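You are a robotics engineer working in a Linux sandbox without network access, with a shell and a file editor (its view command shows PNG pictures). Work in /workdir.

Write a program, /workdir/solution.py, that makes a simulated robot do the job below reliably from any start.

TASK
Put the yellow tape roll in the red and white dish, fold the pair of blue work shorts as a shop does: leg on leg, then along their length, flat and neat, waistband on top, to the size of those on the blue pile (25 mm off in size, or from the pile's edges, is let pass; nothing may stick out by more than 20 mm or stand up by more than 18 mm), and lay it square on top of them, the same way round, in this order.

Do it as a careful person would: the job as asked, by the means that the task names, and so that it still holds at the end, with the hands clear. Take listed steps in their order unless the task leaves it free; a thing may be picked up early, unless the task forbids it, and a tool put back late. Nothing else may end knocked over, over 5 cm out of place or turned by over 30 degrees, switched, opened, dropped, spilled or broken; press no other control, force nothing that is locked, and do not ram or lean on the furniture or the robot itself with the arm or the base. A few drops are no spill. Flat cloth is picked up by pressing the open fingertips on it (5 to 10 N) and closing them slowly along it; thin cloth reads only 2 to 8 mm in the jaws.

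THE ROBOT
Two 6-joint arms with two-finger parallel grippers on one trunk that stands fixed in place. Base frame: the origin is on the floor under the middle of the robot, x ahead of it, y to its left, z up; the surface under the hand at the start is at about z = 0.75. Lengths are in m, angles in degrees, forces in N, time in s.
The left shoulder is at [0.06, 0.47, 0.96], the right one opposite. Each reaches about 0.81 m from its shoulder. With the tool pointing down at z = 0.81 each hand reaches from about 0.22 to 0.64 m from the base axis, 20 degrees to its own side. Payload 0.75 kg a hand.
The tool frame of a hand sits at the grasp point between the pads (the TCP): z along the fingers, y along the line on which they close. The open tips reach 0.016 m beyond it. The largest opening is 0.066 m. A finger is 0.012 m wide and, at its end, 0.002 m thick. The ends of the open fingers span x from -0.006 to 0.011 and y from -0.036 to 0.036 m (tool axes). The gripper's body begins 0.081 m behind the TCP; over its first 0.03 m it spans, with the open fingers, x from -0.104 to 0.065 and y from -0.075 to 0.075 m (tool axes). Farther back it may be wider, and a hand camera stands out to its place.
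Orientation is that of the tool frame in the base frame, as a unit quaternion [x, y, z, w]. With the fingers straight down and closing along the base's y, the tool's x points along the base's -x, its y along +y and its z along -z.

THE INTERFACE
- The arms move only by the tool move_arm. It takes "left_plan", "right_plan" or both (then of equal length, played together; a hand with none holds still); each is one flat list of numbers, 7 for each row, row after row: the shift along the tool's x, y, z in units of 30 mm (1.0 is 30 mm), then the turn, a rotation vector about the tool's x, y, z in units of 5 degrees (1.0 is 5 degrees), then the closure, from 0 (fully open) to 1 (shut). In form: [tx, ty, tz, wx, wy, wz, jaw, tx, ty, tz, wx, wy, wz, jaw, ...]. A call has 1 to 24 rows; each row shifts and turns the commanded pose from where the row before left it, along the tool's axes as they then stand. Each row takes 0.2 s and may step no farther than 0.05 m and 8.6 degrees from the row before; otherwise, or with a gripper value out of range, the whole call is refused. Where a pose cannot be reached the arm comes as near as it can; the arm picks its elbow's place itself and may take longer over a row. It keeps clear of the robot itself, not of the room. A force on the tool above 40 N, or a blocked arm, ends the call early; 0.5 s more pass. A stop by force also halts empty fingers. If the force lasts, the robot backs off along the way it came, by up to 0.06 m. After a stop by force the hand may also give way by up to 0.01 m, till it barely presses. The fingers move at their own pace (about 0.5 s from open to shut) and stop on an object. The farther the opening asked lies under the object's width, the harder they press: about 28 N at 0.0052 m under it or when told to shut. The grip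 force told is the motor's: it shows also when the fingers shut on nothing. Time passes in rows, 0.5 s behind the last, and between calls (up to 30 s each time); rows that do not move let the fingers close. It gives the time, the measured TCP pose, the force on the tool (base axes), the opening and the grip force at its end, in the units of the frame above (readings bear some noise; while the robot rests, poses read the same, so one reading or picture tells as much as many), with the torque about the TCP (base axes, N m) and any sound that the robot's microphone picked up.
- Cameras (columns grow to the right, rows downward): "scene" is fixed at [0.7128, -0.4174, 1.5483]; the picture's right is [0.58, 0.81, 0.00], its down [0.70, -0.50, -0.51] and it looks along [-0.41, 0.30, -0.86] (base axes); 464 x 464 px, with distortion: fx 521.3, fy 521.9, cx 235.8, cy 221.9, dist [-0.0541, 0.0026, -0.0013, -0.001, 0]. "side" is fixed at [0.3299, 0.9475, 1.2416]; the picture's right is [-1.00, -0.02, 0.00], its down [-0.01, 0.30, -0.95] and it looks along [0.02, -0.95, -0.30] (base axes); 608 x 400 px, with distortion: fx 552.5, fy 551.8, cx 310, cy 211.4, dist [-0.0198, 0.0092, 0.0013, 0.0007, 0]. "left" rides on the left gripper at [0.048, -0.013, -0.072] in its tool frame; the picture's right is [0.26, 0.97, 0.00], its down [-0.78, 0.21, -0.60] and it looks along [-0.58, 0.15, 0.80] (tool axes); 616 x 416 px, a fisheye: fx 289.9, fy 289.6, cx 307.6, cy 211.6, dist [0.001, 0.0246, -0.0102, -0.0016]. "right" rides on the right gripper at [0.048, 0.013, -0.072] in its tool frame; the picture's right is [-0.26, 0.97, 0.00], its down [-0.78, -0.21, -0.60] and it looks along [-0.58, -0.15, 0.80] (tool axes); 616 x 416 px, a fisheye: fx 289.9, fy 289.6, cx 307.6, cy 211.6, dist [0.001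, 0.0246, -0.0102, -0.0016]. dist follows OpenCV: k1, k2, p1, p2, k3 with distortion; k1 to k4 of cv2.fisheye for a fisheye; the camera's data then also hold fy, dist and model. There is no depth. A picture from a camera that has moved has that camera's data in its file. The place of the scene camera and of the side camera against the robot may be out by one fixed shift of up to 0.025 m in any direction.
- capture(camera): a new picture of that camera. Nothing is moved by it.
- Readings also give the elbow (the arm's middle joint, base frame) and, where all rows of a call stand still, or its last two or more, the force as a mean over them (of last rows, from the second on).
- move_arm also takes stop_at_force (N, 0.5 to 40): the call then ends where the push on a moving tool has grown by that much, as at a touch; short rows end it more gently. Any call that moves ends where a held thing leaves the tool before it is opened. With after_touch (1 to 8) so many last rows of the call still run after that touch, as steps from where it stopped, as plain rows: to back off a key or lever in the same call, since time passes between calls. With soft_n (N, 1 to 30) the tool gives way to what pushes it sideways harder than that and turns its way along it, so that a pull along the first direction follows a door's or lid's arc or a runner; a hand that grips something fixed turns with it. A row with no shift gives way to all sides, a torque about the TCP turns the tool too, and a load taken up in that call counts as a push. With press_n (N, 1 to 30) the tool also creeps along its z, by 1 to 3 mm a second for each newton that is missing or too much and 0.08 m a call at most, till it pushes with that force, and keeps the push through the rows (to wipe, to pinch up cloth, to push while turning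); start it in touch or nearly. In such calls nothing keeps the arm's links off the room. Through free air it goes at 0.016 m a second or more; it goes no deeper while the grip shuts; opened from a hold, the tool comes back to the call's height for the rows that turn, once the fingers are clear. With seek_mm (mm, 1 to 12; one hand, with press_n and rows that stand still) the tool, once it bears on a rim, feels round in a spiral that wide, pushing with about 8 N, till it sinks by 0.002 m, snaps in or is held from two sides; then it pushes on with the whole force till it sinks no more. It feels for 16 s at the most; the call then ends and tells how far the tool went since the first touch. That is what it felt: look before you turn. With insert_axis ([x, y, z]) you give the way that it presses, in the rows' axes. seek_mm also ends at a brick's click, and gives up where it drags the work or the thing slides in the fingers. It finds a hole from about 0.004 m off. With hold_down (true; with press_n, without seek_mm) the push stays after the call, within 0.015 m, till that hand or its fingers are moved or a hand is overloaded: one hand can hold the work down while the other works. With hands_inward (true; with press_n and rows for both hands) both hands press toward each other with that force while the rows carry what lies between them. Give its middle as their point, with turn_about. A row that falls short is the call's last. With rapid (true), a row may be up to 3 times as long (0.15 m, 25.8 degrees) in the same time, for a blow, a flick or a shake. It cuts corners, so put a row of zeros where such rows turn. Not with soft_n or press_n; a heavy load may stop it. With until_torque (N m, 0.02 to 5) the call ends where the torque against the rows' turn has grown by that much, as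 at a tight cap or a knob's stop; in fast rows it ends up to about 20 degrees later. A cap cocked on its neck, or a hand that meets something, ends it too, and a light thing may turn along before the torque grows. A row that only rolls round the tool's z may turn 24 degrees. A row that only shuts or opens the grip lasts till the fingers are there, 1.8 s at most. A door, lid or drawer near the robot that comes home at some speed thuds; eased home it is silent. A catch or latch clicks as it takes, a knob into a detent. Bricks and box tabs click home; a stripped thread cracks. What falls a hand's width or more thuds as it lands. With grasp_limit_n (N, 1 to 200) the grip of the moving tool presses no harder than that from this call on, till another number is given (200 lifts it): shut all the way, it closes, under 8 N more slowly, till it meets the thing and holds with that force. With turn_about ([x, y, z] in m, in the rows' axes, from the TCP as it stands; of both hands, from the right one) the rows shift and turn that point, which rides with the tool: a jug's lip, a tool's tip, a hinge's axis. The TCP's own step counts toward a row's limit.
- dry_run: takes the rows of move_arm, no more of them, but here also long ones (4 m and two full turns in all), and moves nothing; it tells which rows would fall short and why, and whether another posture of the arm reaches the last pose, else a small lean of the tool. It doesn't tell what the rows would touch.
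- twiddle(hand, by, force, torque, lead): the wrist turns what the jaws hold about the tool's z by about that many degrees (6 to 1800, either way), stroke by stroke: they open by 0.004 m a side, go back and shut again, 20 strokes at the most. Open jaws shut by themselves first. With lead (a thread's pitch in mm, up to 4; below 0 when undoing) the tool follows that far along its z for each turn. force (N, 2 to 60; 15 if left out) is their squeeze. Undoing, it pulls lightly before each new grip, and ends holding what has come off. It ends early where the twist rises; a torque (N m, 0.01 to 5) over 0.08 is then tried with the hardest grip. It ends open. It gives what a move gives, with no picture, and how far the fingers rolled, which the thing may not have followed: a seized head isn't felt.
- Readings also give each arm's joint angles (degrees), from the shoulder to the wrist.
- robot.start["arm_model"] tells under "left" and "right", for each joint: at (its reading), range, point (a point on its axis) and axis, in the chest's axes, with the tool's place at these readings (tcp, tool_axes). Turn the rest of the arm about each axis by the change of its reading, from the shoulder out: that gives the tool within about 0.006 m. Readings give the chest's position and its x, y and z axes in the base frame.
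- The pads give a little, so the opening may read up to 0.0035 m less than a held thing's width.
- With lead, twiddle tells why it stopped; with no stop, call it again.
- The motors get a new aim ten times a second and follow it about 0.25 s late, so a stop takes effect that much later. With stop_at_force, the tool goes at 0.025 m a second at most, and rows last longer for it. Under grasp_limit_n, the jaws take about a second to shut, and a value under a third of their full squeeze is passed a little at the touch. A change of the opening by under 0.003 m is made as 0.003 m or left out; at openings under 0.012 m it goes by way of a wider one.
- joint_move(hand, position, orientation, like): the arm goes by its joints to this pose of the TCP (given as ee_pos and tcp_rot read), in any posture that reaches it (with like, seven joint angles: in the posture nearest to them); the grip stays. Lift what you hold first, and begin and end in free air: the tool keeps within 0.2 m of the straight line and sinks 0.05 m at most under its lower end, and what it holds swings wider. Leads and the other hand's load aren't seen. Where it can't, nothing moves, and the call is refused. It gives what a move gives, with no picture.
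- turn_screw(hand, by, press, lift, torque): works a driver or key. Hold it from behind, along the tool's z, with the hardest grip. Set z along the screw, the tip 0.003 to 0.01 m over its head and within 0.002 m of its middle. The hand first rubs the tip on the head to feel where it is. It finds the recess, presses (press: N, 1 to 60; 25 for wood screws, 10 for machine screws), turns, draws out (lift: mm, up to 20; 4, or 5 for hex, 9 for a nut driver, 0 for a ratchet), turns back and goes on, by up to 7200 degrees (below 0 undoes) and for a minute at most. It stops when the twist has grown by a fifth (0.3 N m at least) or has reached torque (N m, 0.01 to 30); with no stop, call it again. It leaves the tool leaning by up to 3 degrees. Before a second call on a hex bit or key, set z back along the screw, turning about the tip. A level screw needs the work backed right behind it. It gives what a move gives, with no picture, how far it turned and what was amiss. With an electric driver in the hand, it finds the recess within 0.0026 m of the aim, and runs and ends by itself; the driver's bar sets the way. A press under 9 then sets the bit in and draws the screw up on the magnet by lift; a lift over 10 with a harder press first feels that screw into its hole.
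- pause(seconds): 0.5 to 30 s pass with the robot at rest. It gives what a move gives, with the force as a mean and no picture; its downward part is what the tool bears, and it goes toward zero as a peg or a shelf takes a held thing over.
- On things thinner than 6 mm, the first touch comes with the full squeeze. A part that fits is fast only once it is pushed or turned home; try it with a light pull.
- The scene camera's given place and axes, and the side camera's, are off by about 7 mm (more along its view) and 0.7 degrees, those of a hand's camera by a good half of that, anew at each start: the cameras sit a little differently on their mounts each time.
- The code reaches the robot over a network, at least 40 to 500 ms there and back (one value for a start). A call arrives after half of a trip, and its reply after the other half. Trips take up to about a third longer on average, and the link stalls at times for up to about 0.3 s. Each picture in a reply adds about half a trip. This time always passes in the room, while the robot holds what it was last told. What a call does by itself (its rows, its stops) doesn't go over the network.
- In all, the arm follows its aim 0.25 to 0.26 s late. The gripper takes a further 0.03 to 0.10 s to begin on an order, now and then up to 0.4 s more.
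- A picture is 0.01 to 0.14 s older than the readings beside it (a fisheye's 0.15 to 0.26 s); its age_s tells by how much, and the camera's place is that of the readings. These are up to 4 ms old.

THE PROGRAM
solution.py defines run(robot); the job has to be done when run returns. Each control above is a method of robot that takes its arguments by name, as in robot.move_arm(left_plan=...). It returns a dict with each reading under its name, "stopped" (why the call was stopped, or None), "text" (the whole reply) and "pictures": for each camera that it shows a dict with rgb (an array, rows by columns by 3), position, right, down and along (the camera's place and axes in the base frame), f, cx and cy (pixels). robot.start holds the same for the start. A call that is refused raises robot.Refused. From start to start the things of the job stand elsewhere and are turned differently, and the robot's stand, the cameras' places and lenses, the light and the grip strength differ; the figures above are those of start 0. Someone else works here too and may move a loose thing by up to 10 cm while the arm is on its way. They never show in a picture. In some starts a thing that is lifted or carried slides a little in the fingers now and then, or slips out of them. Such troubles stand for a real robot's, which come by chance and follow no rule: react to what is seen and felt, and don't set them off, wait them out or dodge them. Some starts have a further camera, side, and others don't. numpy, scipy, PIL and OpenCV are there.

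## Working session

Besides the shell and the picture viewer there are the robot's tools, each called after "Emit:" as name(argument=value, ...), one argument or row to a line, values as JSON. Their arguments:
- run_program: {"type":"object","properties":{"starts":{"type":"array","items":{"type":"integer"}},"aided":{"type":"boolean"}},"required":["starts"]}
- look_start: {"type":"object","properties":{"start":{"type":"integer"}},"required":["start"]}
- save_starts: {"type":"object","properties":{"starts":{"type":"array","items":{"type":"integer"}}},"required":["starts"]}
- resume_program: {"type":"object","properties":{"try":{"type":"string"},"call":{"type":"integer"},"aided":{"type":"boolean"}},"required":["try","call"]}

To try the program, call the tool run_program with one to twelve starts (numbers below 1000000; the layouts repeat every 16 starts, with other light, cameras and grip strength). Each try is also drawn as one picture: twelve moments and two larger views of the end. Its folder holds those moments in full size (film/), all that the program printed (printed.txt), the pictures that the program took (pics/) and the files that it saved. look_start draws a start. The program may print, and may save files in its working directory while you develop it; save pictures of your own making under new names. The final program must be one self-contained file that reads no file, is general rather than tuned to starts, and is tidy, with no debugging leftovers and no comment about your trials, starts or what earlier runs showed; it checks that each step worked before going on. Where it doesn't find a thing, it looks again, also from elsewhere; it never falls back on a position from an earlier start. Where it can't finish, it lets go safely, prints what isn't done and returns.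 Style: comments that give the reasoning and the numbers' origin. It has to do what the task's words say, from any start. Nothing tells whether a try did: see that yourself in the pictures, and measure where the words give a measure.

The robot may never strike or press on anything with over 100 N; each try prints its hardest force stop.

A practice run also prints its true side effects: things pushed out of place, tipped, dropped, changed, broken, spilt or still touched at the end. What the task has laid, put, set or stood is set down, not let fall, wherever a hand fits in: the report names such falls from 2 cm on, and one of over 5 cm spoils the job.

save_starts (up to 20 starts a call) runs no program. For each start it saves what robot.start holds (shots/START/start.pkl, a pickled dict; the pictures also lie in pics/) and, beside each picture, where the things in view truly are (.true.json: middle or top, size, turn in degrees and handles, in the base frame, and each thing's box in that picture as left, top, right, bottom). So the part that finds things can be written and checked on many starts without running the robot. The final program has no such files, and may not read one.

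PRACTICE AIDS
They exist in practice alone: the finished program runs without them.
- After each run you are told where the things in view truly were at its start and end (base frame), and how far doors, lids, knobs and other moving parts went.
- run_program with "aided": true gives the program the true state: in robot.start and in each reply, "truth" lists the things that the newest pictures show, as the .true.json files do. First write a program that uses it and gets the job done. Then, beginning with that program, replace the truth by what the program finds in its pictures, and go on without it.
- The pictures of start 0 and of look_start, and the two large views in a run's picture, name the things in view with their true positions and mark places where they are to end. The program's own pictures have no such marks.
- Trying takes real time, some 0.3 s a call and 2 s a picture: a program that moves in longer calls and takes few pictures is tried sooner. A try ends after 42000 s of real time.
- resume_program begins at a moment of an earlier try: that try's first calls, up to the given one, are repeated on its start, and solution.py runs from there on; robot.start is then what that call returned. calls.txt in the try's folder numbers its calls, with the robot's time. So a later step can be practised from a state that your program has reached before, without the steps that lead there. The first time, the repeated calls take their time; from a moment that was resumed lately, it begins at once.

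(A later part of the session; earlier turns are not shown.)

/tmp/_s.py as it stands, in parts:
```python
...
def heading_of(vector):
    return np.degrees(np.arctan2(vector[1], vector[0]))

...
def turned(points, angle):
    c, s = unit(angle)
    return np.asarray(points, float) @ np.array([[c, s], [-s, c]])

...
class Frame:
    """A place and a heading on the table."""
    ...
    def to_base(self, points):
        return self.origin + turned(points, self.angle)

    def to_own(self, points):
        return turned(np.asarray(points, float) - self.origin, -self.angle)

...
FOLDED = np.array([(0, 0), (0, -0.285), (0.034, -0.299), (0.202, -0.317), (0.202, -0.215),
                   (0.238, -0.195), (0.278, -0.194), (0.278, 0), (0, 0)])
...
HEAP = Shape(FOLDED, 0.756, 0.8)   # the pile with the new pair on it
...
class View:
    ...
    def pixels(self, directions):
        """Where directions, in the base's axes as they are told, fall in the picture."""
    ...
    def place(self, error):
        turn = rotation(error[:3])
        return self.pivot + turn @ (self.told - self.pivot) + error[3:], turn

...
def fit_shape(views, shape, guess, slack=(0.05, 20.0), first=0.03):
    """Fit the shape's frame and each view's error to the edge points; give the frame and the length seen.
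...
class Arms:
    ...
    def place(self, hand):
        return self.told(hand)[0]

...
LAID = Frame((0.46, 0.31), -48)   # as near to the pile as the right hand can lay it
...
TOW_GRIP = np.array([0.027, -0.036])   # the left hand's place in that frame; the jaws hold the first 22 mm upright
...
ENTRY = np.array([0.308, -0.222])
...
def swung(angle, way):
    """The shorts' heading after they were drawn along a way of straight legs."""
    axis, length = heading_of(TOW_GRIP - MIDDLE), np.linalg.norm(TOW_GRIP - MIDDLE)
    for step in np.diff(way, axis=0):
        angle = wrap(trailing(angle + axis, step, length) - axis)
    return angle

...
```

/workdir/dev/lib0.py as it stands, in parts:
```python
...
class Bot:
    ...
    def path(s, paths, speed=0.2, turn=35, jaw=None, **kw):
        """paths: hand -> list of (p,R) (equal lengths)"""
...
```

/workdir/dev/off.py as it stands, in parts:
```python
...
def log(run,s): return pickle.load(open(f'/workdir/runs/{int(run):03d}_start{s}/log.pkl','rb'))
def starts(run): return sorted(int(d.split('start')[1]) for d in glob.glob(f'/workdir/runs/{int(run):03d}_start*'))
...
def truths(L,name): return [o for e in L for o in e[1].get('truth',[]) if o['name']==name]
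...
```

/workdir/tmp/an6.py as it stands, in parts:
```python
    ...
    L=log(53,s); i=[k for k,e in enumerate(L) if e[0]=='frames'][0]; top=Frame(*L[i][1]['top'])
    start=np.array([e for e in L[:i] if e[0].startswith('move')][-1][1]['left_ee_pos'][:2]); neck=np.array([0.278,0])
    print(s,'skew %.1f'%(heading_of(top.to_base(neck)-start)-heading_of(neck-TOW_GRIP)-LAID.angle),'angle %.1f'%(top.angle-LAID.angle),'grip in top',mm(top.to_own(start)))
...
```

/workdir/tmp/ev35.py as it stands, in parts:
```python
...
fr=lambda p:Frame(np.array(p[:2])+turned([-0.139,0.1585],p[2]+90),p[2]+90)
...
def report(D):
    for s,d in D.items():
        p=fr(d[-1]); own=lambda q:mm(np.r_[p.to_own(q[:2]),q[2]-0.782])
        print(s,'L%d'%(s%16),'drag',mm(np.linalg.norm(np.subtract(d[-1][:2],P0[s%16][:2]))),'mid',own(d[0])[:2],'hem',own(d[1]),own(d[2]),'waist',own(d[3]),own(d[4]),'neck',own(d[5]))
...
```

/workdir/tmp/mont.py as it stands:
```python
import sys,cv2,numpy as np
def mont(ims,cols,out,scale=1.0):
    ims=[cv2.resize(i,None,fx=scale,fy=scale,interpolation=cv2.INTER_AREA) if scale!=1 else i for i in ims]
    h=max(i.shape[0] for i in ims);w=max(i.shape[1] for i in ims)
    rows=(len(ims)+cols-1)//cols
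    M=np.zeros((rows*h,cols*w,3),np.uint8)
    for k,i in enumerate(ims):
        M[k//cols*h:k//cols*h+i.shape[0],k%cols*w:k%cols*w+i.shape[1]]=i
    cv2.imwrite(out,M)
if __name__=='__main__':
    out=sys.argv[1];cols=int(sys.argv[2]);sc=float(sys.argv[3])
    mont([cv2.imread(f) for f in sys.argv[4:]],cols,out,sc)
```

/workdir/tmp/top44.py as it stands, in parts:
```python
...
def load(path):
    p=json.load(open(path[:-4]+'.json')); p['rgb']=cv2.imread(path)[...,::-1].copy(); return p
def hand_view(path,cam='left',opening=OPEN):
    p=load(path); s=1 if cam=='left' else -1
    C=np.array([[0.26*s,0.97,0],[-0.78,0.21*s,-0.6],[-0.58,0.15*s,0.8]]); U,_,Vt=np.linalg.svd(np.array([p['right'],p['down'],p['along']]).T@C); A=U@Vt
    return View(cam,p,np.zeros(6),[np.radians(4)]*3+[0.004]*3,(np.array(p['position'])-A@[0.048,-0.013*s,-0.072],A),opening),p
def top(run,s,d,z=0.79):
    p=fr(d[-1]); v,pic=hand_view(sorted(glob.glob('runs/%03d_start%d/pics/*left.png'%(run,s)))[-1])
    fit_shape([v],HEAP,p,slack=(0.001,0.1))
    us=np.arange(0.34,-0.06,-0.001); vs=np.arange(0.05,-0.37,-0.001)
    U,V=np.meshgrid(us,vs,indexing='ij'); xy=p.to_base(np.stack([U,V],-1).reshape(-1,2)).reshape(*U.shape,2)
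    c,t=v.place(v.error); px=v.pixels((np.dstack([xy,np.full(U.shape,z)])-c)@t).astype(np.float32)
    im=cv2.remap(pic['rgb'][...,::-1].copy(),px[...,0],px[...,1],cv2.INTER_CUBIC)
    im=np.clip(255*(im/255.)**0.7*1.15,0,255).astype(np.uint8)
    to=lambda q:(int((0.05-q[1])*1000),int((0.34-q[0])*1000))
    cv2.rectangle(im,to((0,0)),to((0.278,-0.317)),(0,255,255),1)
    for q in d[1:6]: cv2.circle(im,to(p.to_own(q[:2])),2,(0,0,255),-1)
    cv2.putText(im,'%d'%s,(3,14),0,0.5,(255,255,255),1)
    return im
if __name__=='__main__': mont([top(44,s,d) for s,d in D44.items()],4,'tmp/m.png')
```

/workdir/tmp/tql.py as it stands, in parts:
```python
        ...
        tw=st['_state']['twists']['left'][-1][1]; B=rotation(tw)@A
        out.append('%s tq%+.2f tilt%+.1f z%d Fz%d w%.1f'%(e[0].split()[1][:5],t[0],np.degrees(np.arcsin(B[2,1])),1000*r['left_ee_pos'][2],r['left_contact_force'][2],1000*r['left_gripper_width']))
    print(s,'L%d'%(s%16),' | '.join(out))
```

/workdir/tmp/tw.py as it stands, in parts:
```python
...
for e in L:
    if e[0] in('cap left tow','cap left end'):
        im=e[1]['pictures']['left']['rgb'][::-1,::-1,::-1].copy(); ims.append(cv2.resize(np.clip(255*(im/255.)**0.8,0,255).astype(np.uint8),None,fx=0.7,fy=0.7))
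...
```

```bash
cd /workdir; cat > tmp/ev57.py <<'E'
import sys; sys.path.insert(0,'tmp')
from ev35 import *
D57={160:[(0.343,0.557,0.79),(0.386,0.369,0.775),(0.434,0.387,0.777),(0.505,0.531,0.784),(0.49,0.52,0.793),(0.475,0.712,0.796),(0.353,0.534,-88)],
161:[(0.362,0.548,0.79),(0.426,0.374,0.784),(0.438,0.378,0.787),(0.518,0.488,0.786),(0.506,0.484,0.795),(0.514,0.679,0.793),(0.384,0.52,-89)],
162:[(0.36,0.534,0.79),(0.434,0.371,0.783),(0.449,0.359,0.78),(0.523,0.482,0.786),(0.503,0.494,0.797),(0.501,0.679,0.785),(0.372,0.513,-86)],
164:[(0.374,0.539,0.79),(0.406,0.354,0.766),(0.46,0.375,0.785),(0.535,0.494,0.783),(0.524,0.488,0.8),(0.516,0.683,0.793),(0.386,0.521,-89)],
165:[(0.352,0.558,0.79),(0.43,0.372,0.779),(0.443,0.384,0.783),(0.509,0.54,0.784),(0.504,0.517,0.79),(0.479,0.711,0.797),(0.364,0.53,-84)],
166:[(0.362,0.567,0.789),(0.423,0.413,0.751),(0.458,0.42,0.752),(0.508,0.526,0.754),(0.499,0.505,0.775),(0.5,0.699,0.787),(0.331,0.567,-85)],
167:[(0.336,0.588,0.79),(0.385,0.405,0.784),(0.414,0.412,0.792),(0.494,0.536,0.786),(0.485,0.538,0.796),(0.485,0.729,0.788),(0.353,0.547,-89)],
168:[(0.405,0.543,0.79),(0.457,0.359,0.782),(0.485,0.376,0.786),(0.565,0.488,0.785),(0.546,0.469,0.788),(0.561,0.663,0.795),(0.421,0.521,-91)],
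169:[(0.34,0.562,0.79),(0.391,0.382,0.783),(0.41,0.382,0.786),(0.501,0.507,0.785),(0.492,0.509,0.798),(0.49,0.703,0.788),(0.362,0.539,-89)],
170:[(0.46,0.535,0.791),(0.521,0.365,0.779),(0.547,0.367,0.772),(0.606,0.456,0.783),(0.588,0.477,0.807),(0.609,0.655,0.79),(0.463,0.52,-90)],
171:[(0.437,0.557,0.79),(0.471,0.371,0.779),(0.503,0.385,0.786),(0.591,0.493,0.785),(0.578,0.484,0.792),(0.599,0.675,0.794),(0.454,0.536,-94)],
172:[(0.358,0.539,0.79),(0.407,0.352,0.781),(0.437,0.369,0.789),(0.516,0.49,0.785),(0.507,0.471,0.793),(0.513,0.667,0.793),(0.376,0.515,-90)]}
if __name__=='__main__': report(D57)
E
python3 tmp/ev57.py; cat > tmp/top57.py <<'E'
import sys,glob; sys.path.insert(0,'dev'); sys.path.insert(0,'tmp')
from off import *
from mont import mont
from ev35 import fr
from top44 import hand_view
def top(run,s,d,z=0.788,k=-2):
    p=fr(d[-1]); files=sorted(glob.glob('runs/%03d_start%d/pics/*left.png'%(run,s)))
    # the check's first view: the last picture whose camera is high and over the seam side
    cands=[f for f in files[-6:] if json.load(open(f[:-4]+'.json'))['position'][2]>1.12]
    f=max(cands,key=lambda f:json.load(open(f[:-4]+'.json'))['position'][1])
    v,pic=hand_view(f); fit_shape([v],HEAP,p,slack=(0.001,0.1))
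    us=np.arange(0.34,-0.06,-0.001); vs=np.arange(0.05,-0.37,-0.001)
    U,V=np.meshgrid(us,vs,indexing='ij'); xy=p.to_base(np.stack([U,V],-1).reshape(-1,2)).reshape(*U.shape,2)
    c,t=v.place(v.error); px=v.pixels((np.dstack([xy,np.full(U.shape,z)])-c)@t).astype(np.float32)
    im=cv2.remap(pic['rgb'][...,::-1].copy(),px[...,0],px[...,1],cv2.INTER_CUBIC)
    im=np.clip(255*(im/255.)**0.8*1.05,0,255).astype(np.uint8)
    to=lambda q:(int((0.05-q[1])*1000),int((0.34-q[0])*1000))
    cv2.polylines(im,[np.array([to(q) for q in FOLDED])],False,(0,255,255),1)
    for q in d[1:6]: cv2.circle(im,to(p.to_own(q[:2])),2,(0,0,255),-1)
    cv2.putText(im,'%d'%s,(3,14),0,0.5,(0,0,0),2)
    return im
if __name__=='__main__':
    from ev57 import D57
    mont([top(57,s,d) for s,d in D57.items()],4,'tmp/m.png')
E
python3 tmp/top57.py
```

```text
160 L0 drag 6 mid [130, -135] hem [166, -325, -7] [215, -308, -5] waist [291, -167, 2] [275, -177, 11] neck [267, 15, 14]
161 L1 drag 6 mid [117, -130] hem [178, -305, 2] [191, -301, 5] waist [272, -193, 4] [260, -197, 13] neck [272, -2, 11]
162 L2 drag 0 mid [128, -137] hem [191, -304, 1] [205, -317, -2] waist [287, -200, 4] [268, -187, 15] neck [279, -2, 3]
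164 L4 drag 0 mid [127, -140] hem [156, -326, -16] [210, -306, 3] waist [288, -188, 1] [276, -194, 18] neck [272, 1, 11]
165 L5 drag 0 mid [130, -129] hem [188, -323, -3] [202, -312, 1] waist [284, -164, 2] [277, -186, 8] neck [272, 9, 15]
166 L6 drag 50 mid [170, -161] hem [217, -320, -31] [253, -316, -30] waist [312, -215, -28] [301, -235, -7] neck [319, -42, 5]
167 L7 drag 0 mid [123, -117] hem [169, -301, 2] [198, -295, 10] waist [280, -172, 4] [271, -170, 14] neck [274, 21, 6]
168 L8 drag 0 mid [123, -137] hem [178, -320, 0] [206, -302, 4] waist [284, -189, 3] [265, -208, 6] neck [277, -14, 13]
169 L9 drag 0 mid [117, -135] hem [165, -316, 1] [184, -316, 4] waist [277, -193, 3] [268, -191, 16] neck [270, 3, 6]
170 L10 drag 0 mid [136, -143] hem [197, -314, -3] [223, -312, -10] waist [282, -222, 1] [264, -202, 25] neck [285, -23, 8]
171 L11 drag 0 mid [121, -139] hem [167, -322, -3] [198, -306, 4] waist [279, -192, 3] [266, -202, 10] neck [274, -10, 12]
172 L12 drag 0 mid [121, -134] hem [170, -322, -1] [200, -304, 7] waist [279, -184, 3] [270, -202, 11] neck [276, -6, 11]
```

View /workdir/tmp/m.png

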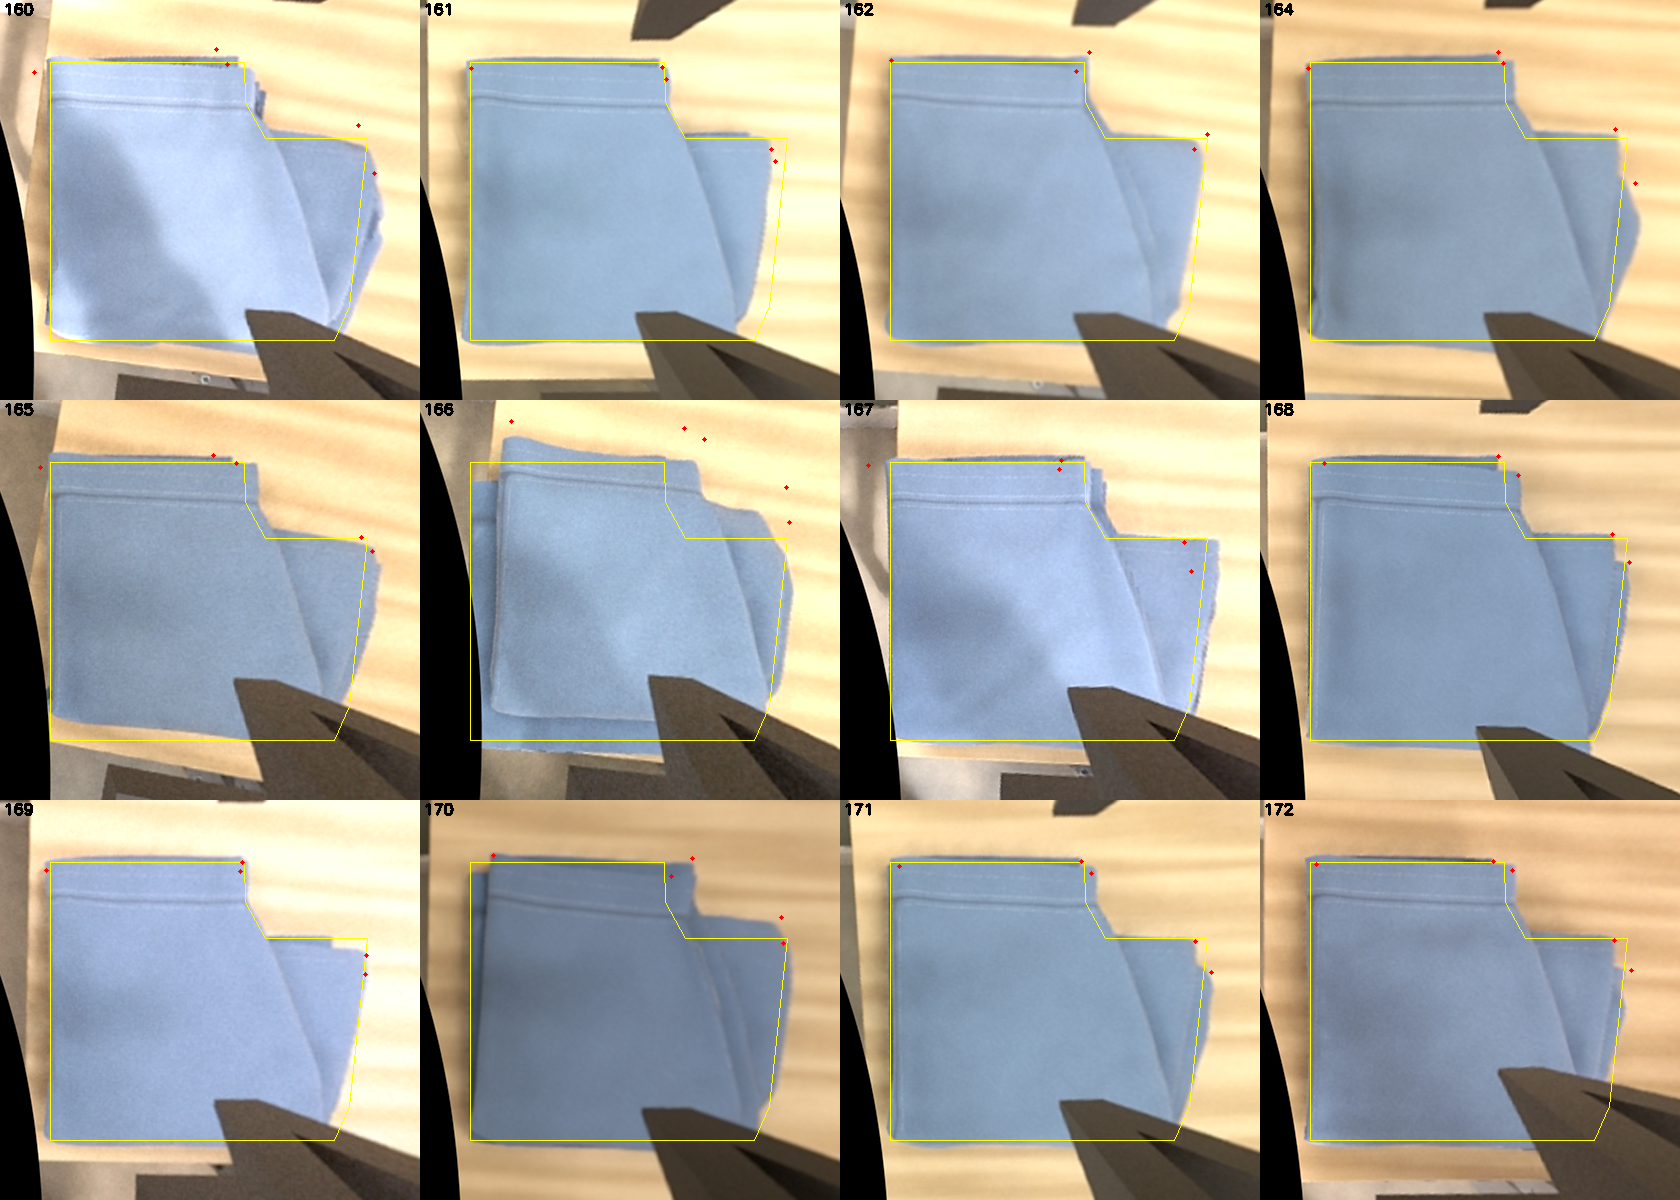

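```bash
cd /workdir; ls runs/057_start166/pics | grep png | tail -22 | tr '\n' ' '; echo; sed -n '100,135p' runs/057_start166/calls.txt | cut -c1-150; ls runs/057_start166/film
```

```text
006_right.png 007_right.png 009_right.png 011_right.png 019_right.png 025_right.png 026_right.png 028_left.png 029_right.png 030_scene.png 040_left.png 051_right.png 062_scene.png 093_left.png 096_left.png 097_right.png 098_scene.png 117_right.png 118_scene.png 127_left.png 140_left.png 178_left.png 
100 135.4 s move_arm
101 137.1 s move_arm
102 138.2 s pause
103 139.8 s move_arm
104 140.9 s pause
105 142.6 s move_arm
106 143.7 s pause
107 143.8 s capture
108 145.3 s move_arm
109 146.5 s pause
110 148.1 s move_arm
111 149.3 s pause
112 151.0 s move_arm
113 152.1 s pause
114 153.9 s move_arm
115 155.0 s pause
116 156.8 s move_arm
117 157.9 s pause
118 158.0 s capture
119 159.2 s move_arm
120 164.8 s move_arm
121 166.0 s move_arm
122 168.8 s move_arm
123 170.5 s move_arm
124 171.6 s move_arm
125 172.6 s move_arm
126 173.4 s move_arm
127 175.0 s move_arm
128 176.0 s move_arm
129 177.1 s move_arm
130 178.3 s move_arm
131 180.1 s move_arm
132 181.1 s move_arm
133 182.1 s move_arm
134 183.1 s move_arm
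135 185.1 s move_arm
00_0s.png
01_17s.png
02_32s.png
03_51s.png
04_65s.png
05_83s.png
06_104s.png
07_117s.png
08_132s.png
09_157s.png
10_185s.png
11_209s.png
```

```bash
cd /workdir; for f in runs/057_start166/pics/{127,140,178}_left.json; do python3 -c "
import json,sys; j=json.load(open('$f')); print('$f'[-14:],j['position'],j['along'])"; done; python3 tmp/mont.py tmp/m.png 3 1.0 runs/057_start166/pics/{093,127,140}_left.png runs/057_start166/film/{08_132s,09_157s,10_185s}.png; python3 -c "
import cv2; print(cv2.imread('tmp/m.png').shape)"; sed -n '88,100p;119,123p' runs/057_start166/calls.txt
```

```text
/127_left.json [0.4537, 0.5803, 0.9902] [-0.1644, -0.5591, -0.8126]
/140_left.json [0.2612, 0.683, 0.9069] [0.158, -0.5411, -0.826]
/178_left.json [0.361, 0.6913, 1.1787] [0.1178, -0.5527, -0.825]
(832, 1920, 3)
88 111.9 s move_arm
89 114.8 s move_arm
90 115.6 s move_arm
91 117.3 s move_arm
92 118.9 s move_arm
93 123.5 s move_arm
94 127.0 s move_arm
95 128.0 s move_arm
96 129.6 s move_arm
97 131.6 s move_arm
98 131.7 s capture
99 131.9 s capture
100 135.4 s move_arm
119 159.2 s move_arm
120 164.8 s move_arm
121 166.0 s move_arm
122 168.8 s move_arm
123 170.5 s move_arm
```

View /workdir/tmp/m.png

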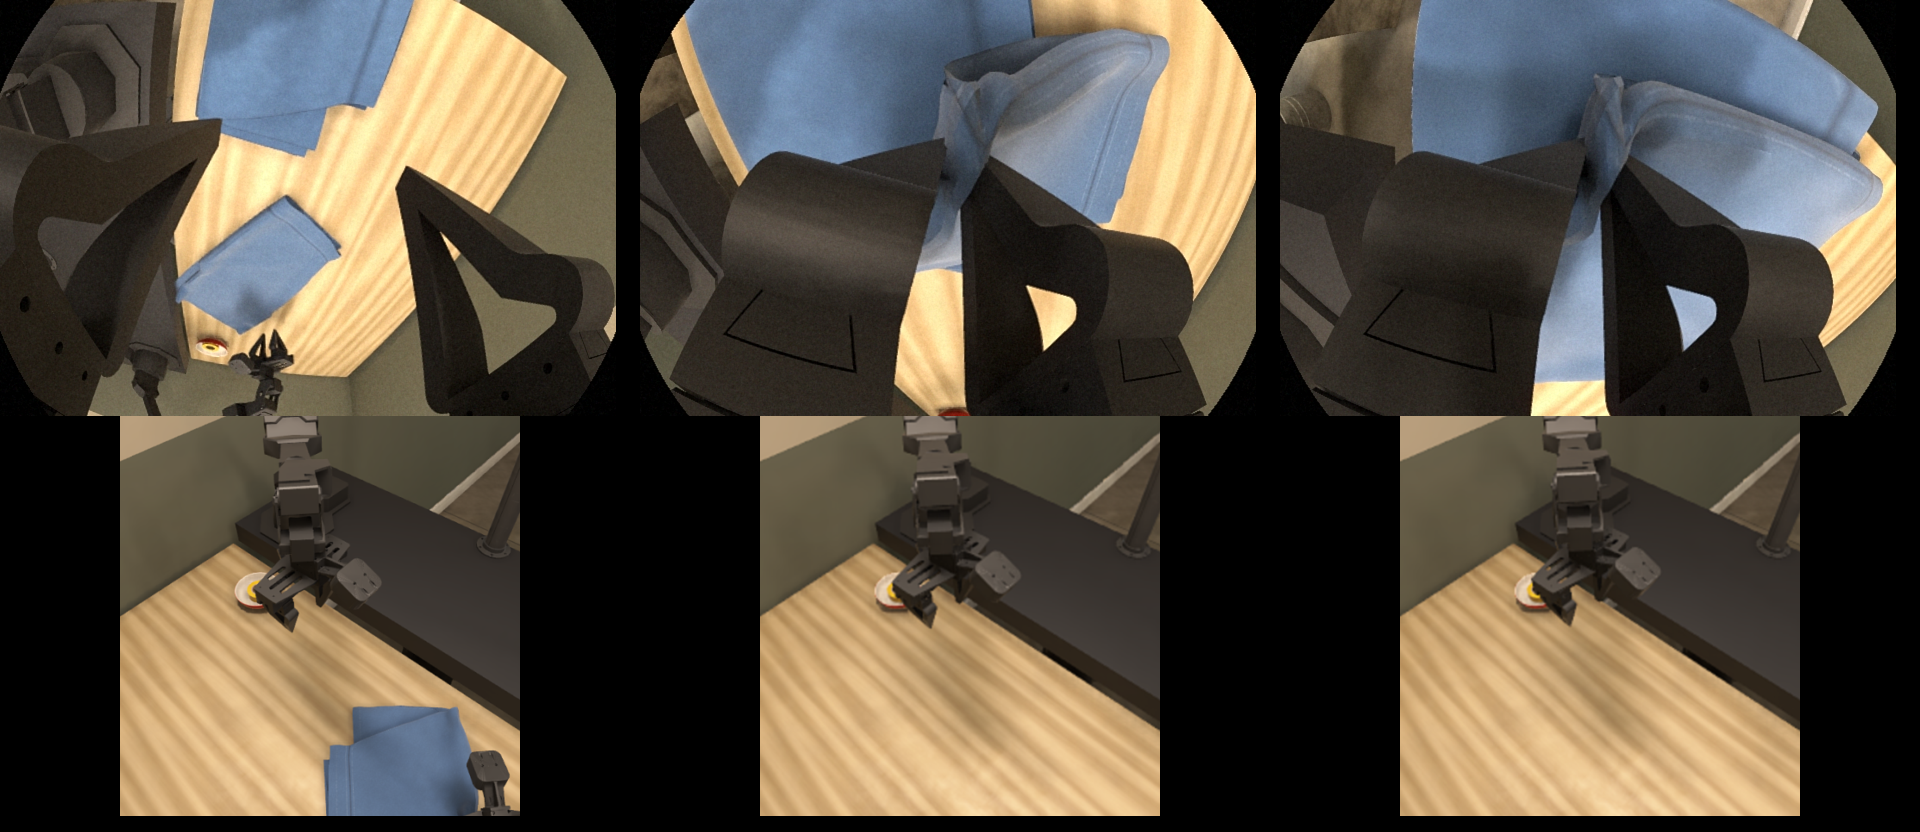

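```bash
cd /workdir; cat > tmp/reg57.py <<'E'
import sys; sys.path.insert(0,'dev'); sys.path.insert(0,'tmp')
from ev57 import *
exec(''.join(open('src/%s.py'%n).read() for n in ('c_arms','d_tape','e_fold','f_pile')))
R=[]
def add(s,run,p,mid,hL,hR,wR,wL,neck):
    o=lambda q:p.to_own(q[:2])*1000
    start=LAID.to_base((0,-0.04)); entry=p.to_base(ENTRY); end=p.to_base(TOW_GRIP)
    a=swung(LAID.angle,[start,entry])-p.angle
    R.append([s,run,np.linalg.norm(entry-start)*1000,heading_of(entry-start),a,p.angle,np.linalg.norm(end-start)*1000,o(neck)[1],(o(wR)[1]+o(wL)[1])/2+194,o(mid)[1],o(mid)[0],(o(hL)[0]+o(hR)[0])/2,(o(hL)[1]+o(hR)[1])/2,o(wL)[0],o(neck)[0],1000*(wL[2]-0.782)])
for s,d in D57.items():
    if s!=166: add(s,57,fr(d[-1]),*d[:6])
for s in starts(56):
    L=log(56,s); o=[o for e in L if e[0].startswith('cap') for o in e[1].get('truth',[]) if o['name'].startswith('pair')][-1]
    P=[q for q in truths(L,'folded pair of blue work shorts') if q['centre'][2]>0.77][-1]
    add(s,56,fr((*P['centre'][:2],P['yaw'])),o['centre'],*o['own_corners'],o['neck'])
R=np.array(R); R=R[R[:,6].argsort()]
print('start run dEntry headEntry relAngle pileAng dEnd | neckV waistV midV midU hemU hemV wLu neckU wLz'); print(R)
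y=(R[:,7]+R[:,8])/2
for cols in ([],[2],[3],[4],[5],[6],[6,1],[6,4],[6,5],[6,3]):
    X=np.c_[np.ones(len(R)),R[:,cols]-R[:,cols].mean(0)]; c=np.linalg.lstsq(X,y,rcond=None)[0]
    print(cols,np.round(c,3).tolist(),'sd %.1f'%np.sqrt(((y-X@c)**2).sum()/(len(y)-len(c))),R[:,cols].mean(0))
E
python3 tmp/reg57.py
```

```text
start run dEntry headEntry relAngle pileAng dEnd | neckV waistV midV midU hemU hemV wLu neckU wLz
[[ 159.    56.   263.6   45.2  -83.5    5.   365.2    1.7    0.8 -134.3  126.1  182.3 -312.4  271.8  281.5   15. ]
 [ 122.    56.   265.9   40.7  -82.2    0.   367.9   -8.5   -7.  -126.5  120.   206.5 -280.   251.   274.    13. ]
 [ 202.    56.   265.9   40.7  -82.2    0.   367.9  -17.5  -16.5 -147.5  134.   207.  -317.   260.   279.    25. ]
 [ 170.    57.   265.9   40.7  -82.2    0.   367.9  -23.5  -18.  -143.5  136.   210.  -312.5  264.   285.    25. ]
 [ 168.    57.   233.5   47.2  -74.5   -1.   381.3  -14.1   -4.6 -136.8  122.6  191.7 -311.1  264.9  276.5    6. ]
 [ 136.    56.   233.5   47.6  -74.2   -1.   382.5   -6.    -6.6 -136.7  125.6  198.  -303.   269.7  279.4   13. ]
 [ 120.    56.   233.7   48.2  -73.7   -1.   385.1  -10.   -10.6 -137.7  124.6  189.1 -308.6  269.8  283.4   17. ]
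 [ 162.    57.   212.    57.2  -71.     4.   387.7   -1.9    0.7 -136.7  128.5  198.  -311.   268.4  279.3   15. ]
 [ 193.    56.   212.8   53.1  -70.     0.   387.8   -7.5   -1.  -133.5  124.   210.5 -295.5  265.   274.    10. ]
 [ 171.    57.   258.6   43.4  -75.7   -4.   390.9   -9.7   -2.8 -138.7  120.6  182.9 -313.8  266.3  274.    10. ]
 [ 203.    56.   258.6   43.4  -75.7   -4.   390.9   -3.7    2.  -132.2  128.1  219.7 -287.7  270.1  274.5   12. ]
 [ 123.    56.   260.7   44.1  -76.2   -3.   391.     0.2   -1.3 -132.1  127.6  200.8 -296.5  269.   281.9   16. ]
 [ 172.    57.   203.7   55.7  -67.7    0.   391.3   -6.5    1.  -134.5  121.   185.  -313.   270.   276.    11. ]
 [ 161.    57.   215.4   54.9  -69.9    1.   391.6   -1.8   -0.7 -130.1  117.5  184.5 -303.3  260.4  271.8   13. ]
 [ 164.    57.   217.3   54.6  -70.2    1.   391.7    1.2    3.  -140.3  127.3  183.3 -315.8  276.4  271.8   18. ]
 [ 141.    56.   224.7   55.9  -70.5    2.   396.6   10.9   14.9 -124.9  122.2  200.4 -291.2  267.3  273.    11. ]
 [ 165.    57.   228.6   61.7  -70.4    6.   404.5    9.5   19.1 -129.4  130.   195.2 -317.2  276.9  272.3    8. ]
 [ 101.    56.   228.6   61.7  -70.4    6.   404.5   17.5   25.9 -125.7  133.4  203.2 -308.   278.8  272.1   10. ]
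 [ 160.    57.   214.8   64.1  -64.1    2.   416.9   15.1   22.  -135.2  129.8  190.5 -316.4  275.4  267.1   11. ]
 [ 169.    57.   220.2   62.5  -64.5    1.   418.2    3.2    2.2 -135.1  117.4  174.8 -316.1  268.5  269.8   16. ]
 [ 121.    56.   220.2   62.5  -64.5    1.   418.2   12.1   18.1 -121.4  131.6  223.5 -276.5  268.6  276.    12. ]
 [ 134.    56.   229.5   62.8  -65.5    2.   421.8    8.    11.2 -129.3  133.   214.  -301.7  276.1  270.9   12. ]
 [ 167.    57.   223.4   65.5  -62.4    1.   429.3   21.2   23.1 -117.2  122.7  183.1 -297.8  270.8  274.2   14. ]]
[] [1.406] sd 11.8 []
[2] [1.406, -0.28] sd 10.5 [234.4]
[3] [1.406, 1.153] sd 6.6 [52.8]
[4] [1.406, 1.357] sd 8.4 [-72.2]
[5] [1.406, 2.335] sd 10.2 [0.8]
[6] [1.406, 0.524] sd 7.0 [393.5]
[6, 1] [1.406, 0.544, -3.465] sd 7.0 [393.5  56.5]
[6, 4] [1.406, 0.644, -0.381] sd 7.2 [393.5 -72.2]
[6, 5] [1.406, 0.473, 1.69] sd 5.5 [393.5   0.8]
[6, 3] [1.406, 0.209, 0.76] sd 6.5 [393.5  52.8]
```

```bash
cd /workdir; cat > tmp/drag3.py <<'E'
import sys,re; sys.path.insert(0,'dev')
from off import *
mm=lambda a:np.round(np.array(a)*1000).astype(int).tolist()
fr=lambda o:Frame(np.array(o['centre'][:2])+turned([-0.139,0.1585],o['yaw']+90),o['yaw']+90)
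for run in (55,56):
  for s in starts(run):
    L=log(run,s); P=[o for o in truths(L,'folded pair of blue work shorts') if o['centre'][2]>0.77]; p0=fr(P[0])
    if np.linalg.norm(np.subtract(P[-1]['centre'][:2],P[0]['centre'][:2]))<0.003 and s not in (101,): continue
    print('==',run,s)
    for e in L:
        if e[0].startswith('cap left tow'):
            T=e[1]['truth']; q=[o for o in T if o['name'].startswith('folded') and o['centre'][2]>0.77]; o=[o for o in T if o['name'].startswith('pair')]
            own=lambda q:mm(np.r_[p0.to_own(q[:2]),q[2]-0.75])
            print('  hand',own(e[1]['state']['left_ee_pos']),'F',np.round(e[1]['state'].get('left_contact_force',0),0),'pile',mm(p0.to_own(q[0]['centre'][:2])-(0.139,-0.1585)) if q else None,*([own(c) for c in o[0]['own_corners']]+[own(o[0]['neck'])] if o else []))
E
python3 tmp/drag3.py
```

```text
== 55 308
  hand [307, -223, 149] F [-14.  -0.  -2.] pile [0, 0] [171, -387, 1] [194, -472, 2] [347, -455, 3] [343, -451, 31] [484, -332, 15]
  hand [277, -201, 162] F [15. -1. -2.] pile [0, 0] [187, -384, 1] [231, -462, 2] [376, -404, 3] [371, -402, 30] [474, -248, 16]
  hand [236, -178, 164] F [13. -0. -3.] pile [0, 0] [204, -381, 1] [266, -445, 2] [391, -345, 3] [386, -345, 29] [439, -168, 16]
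  hand [193, -154, 165] F [11.  0. -3.] pile [0, 0] [214, -366, 1] [290, -414, 3] [388, -284, 3] [382, -285, 30] [386, -98, 14]
  hand [160, -136, 141] F [11.  0. -3.] pile [0, 0] [216, -361, 1] [294, -404, 4] [382, -269, 3] [377, -269, 30] [368, -81, 13]
  hand [130, -119, 112] F [10.  1. -4.] pile [0, 0] [219, -350, 1] [296, -385, 5] [369, -250, 3] [366, -250, 28] [351, -64, 15]
  hand [91, -96, 108] F [11.  2. -4.] pile [-5, 3] [209, -320, 1] [286, -345, 6] [340, -209, 2] [342, -208, 26] [309, -25, 21]
  hand [64, -69, 93] F [ 2. -2.  4.] pile [-5, 3] [192, -302, 1] [259, -323, 6] [318, -189, 3] [322, -185, 35] [294, -4, 40]
  hand [55, -56, 85] F [ 3. -2.  4.] pile [-5, 3] [193, -303, 1] [245, -313, 5] [311, -179, 4] [315, -178, 41] [288, 6, 43]
== 56 101
  hand [286, -203, 164] F [13. -1. -4.] pile [0, 0] [154, -427, 4] [192, -448, 3] [355, -402, 3] [341, -413, 12] [464, -265, 17]
  hand [245, -180, 166] F [13. -0. -2.] pile [0, 0] [176, -428, 4] [220, -440, 4] [367, -353, 3] [355, -368, 11] [432, -191, 17]
  hand [211, -157, 167] F [12.  1. -1.] pile [0, 0] [197, -420, 4] [243, -424, 4] [366, -309, 3] [357, -326, 11] [399, -138, 16]
  hand [185, -141, 166] F [12.  2. -2.] pile [0, 0] [207, -411, 5] [252, -409, 5] [362, -279, 3] [356, -297, 12] [372, -105, 15]
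  hand [156, -125, 135] F [10.  1. -2.] pile [0, 0] [211, -408, 5] [257, -402, 3] [356, -274, 3] [349, -291, 10] [369, -98, 14]
  hand [126, -105, 106] F [10.  1. -2.] pile [0, 0] [222, -393, 5] [262, -381, 2] [342, -252, 2] [338, -269, 8] [353, -77, 14]
  hand [81, -79, 105] F [ 9.  2. -2.] pile [0, 0] [215, -352, 2] [248, -337, 4] [314, -204, 4] [315, -220, 17] [311, -30, 37]
  hand [50, -49, 82] F [ 4. -0.  5.] pile [0, 0] [202, -333, 32] [232, -314, 29] [300, -174, 26] [297, -190, 40] [285, 2, 52]
== 56 120
  hand [294, -207, 161] F [18. -0. -2.] pile [0, 0] [167, -420, 2] [169, -440, 2] [306, -444, 4] [312, -439, 20] [461, -326, 10]
  hand [252, -181, 165] F [16.  1. -1.] pile [0, 0] [187, -417, 2] [193, -436, 2] [332, -401, 4] [336, -394, 19] [446, -243, 10]
  hand [219, -160, 166] F [14.  1. -1.] pile [0, 0] [200, -410, 2] [209, -428, 2] [342, -364, 4] [343, -356, 19] [418, -185, 9]
  hand [192, -145, 166] F [14.  2. -2.] pile [0, 0] [207, -400, 2] [218, -417, 2] [340, -336, 4] [342, -329, 18] [397, -151, 10]
  hand [162, -129, 137] F [13.  2. -2.] pile [0, 0] [211, -396, 2] [224, -409, 2] [336, -326, 4] [337, -319, 17] [385, -138, 10]
  hand [133, -110, 107] F [11.  2. -3.] pile [0, 0] [217, -384, 2] [233, -393, 2] [328, -306, 3] [329, -299, 14] [368, -115, 9]
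  hand [91, -85, 106] F [12.  3. -4.] pile [-3, 3] [208, -347, 1] [225, -353, 8] [307, -261, 3] [310, -254, 16] [328, -69, 17]
  hand [57, -52, 84] F [ 4. -1.  3.] pile [-3, 3] [195, -330, 32] [208, -328, 38] [291, -228, 16] [290, -221, 42] [306, -38, 40]
== 56 134
  hand [288, -205, 163] F [14. -1. -3.] pile [0, 0] [191, -432, 2] [223, -456, 4] [346, -405, 2] [347, -416, 15] [465, -263, 13]
  hand [245, -186, 167] F [14.  0. -2.] pile [0, 0] [217, -428, 2] [254, -442, 4] [361, -358, 2] [364, -369, 14] [434, -189, 13]
  hand [209, -165, 166] F [13.  1. -2.] pile [0, 0] [239, -415, 2] [278, -421, 4] [362, -315, 2] [369, -325, 14] [395, -133, 13]
  hand [176, -146, 167] F [12.  3. -2.] pile [0, 0] [246, -397, 2] [287, -397, 4] [355, -279, 3] [362, -286, 14] [359, -94, 13]
  hand [144, -133, 135] F [12.  2. -2.] pile [0, 0] [251, -393, 2] [292, -391, 4] [350, -272, 3] [356, -279, 13] [352, -86, 13]
  hand [114, -117, 106] F [12.  1. -3.] pile [-5, 3] [254, -381, 2] [293, -371, 5] [336, -253, 3] [343, -260, 11] [334, -69, 14]
  hand [66, -97, 105] F [10.  3. -4.] pile [-9, 5] [241, -339, 2] [273, -323, 6] [297, -209, 4] [306, -213, 14] [288, -26, 43]
  hand [47, -60, 83] F [4. 0. 5.] pile [-9, 5] [206, -317, 11] [239, -307, 19] [286, -193, 26] [289, -197, 40] [277, -6, 47]
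```

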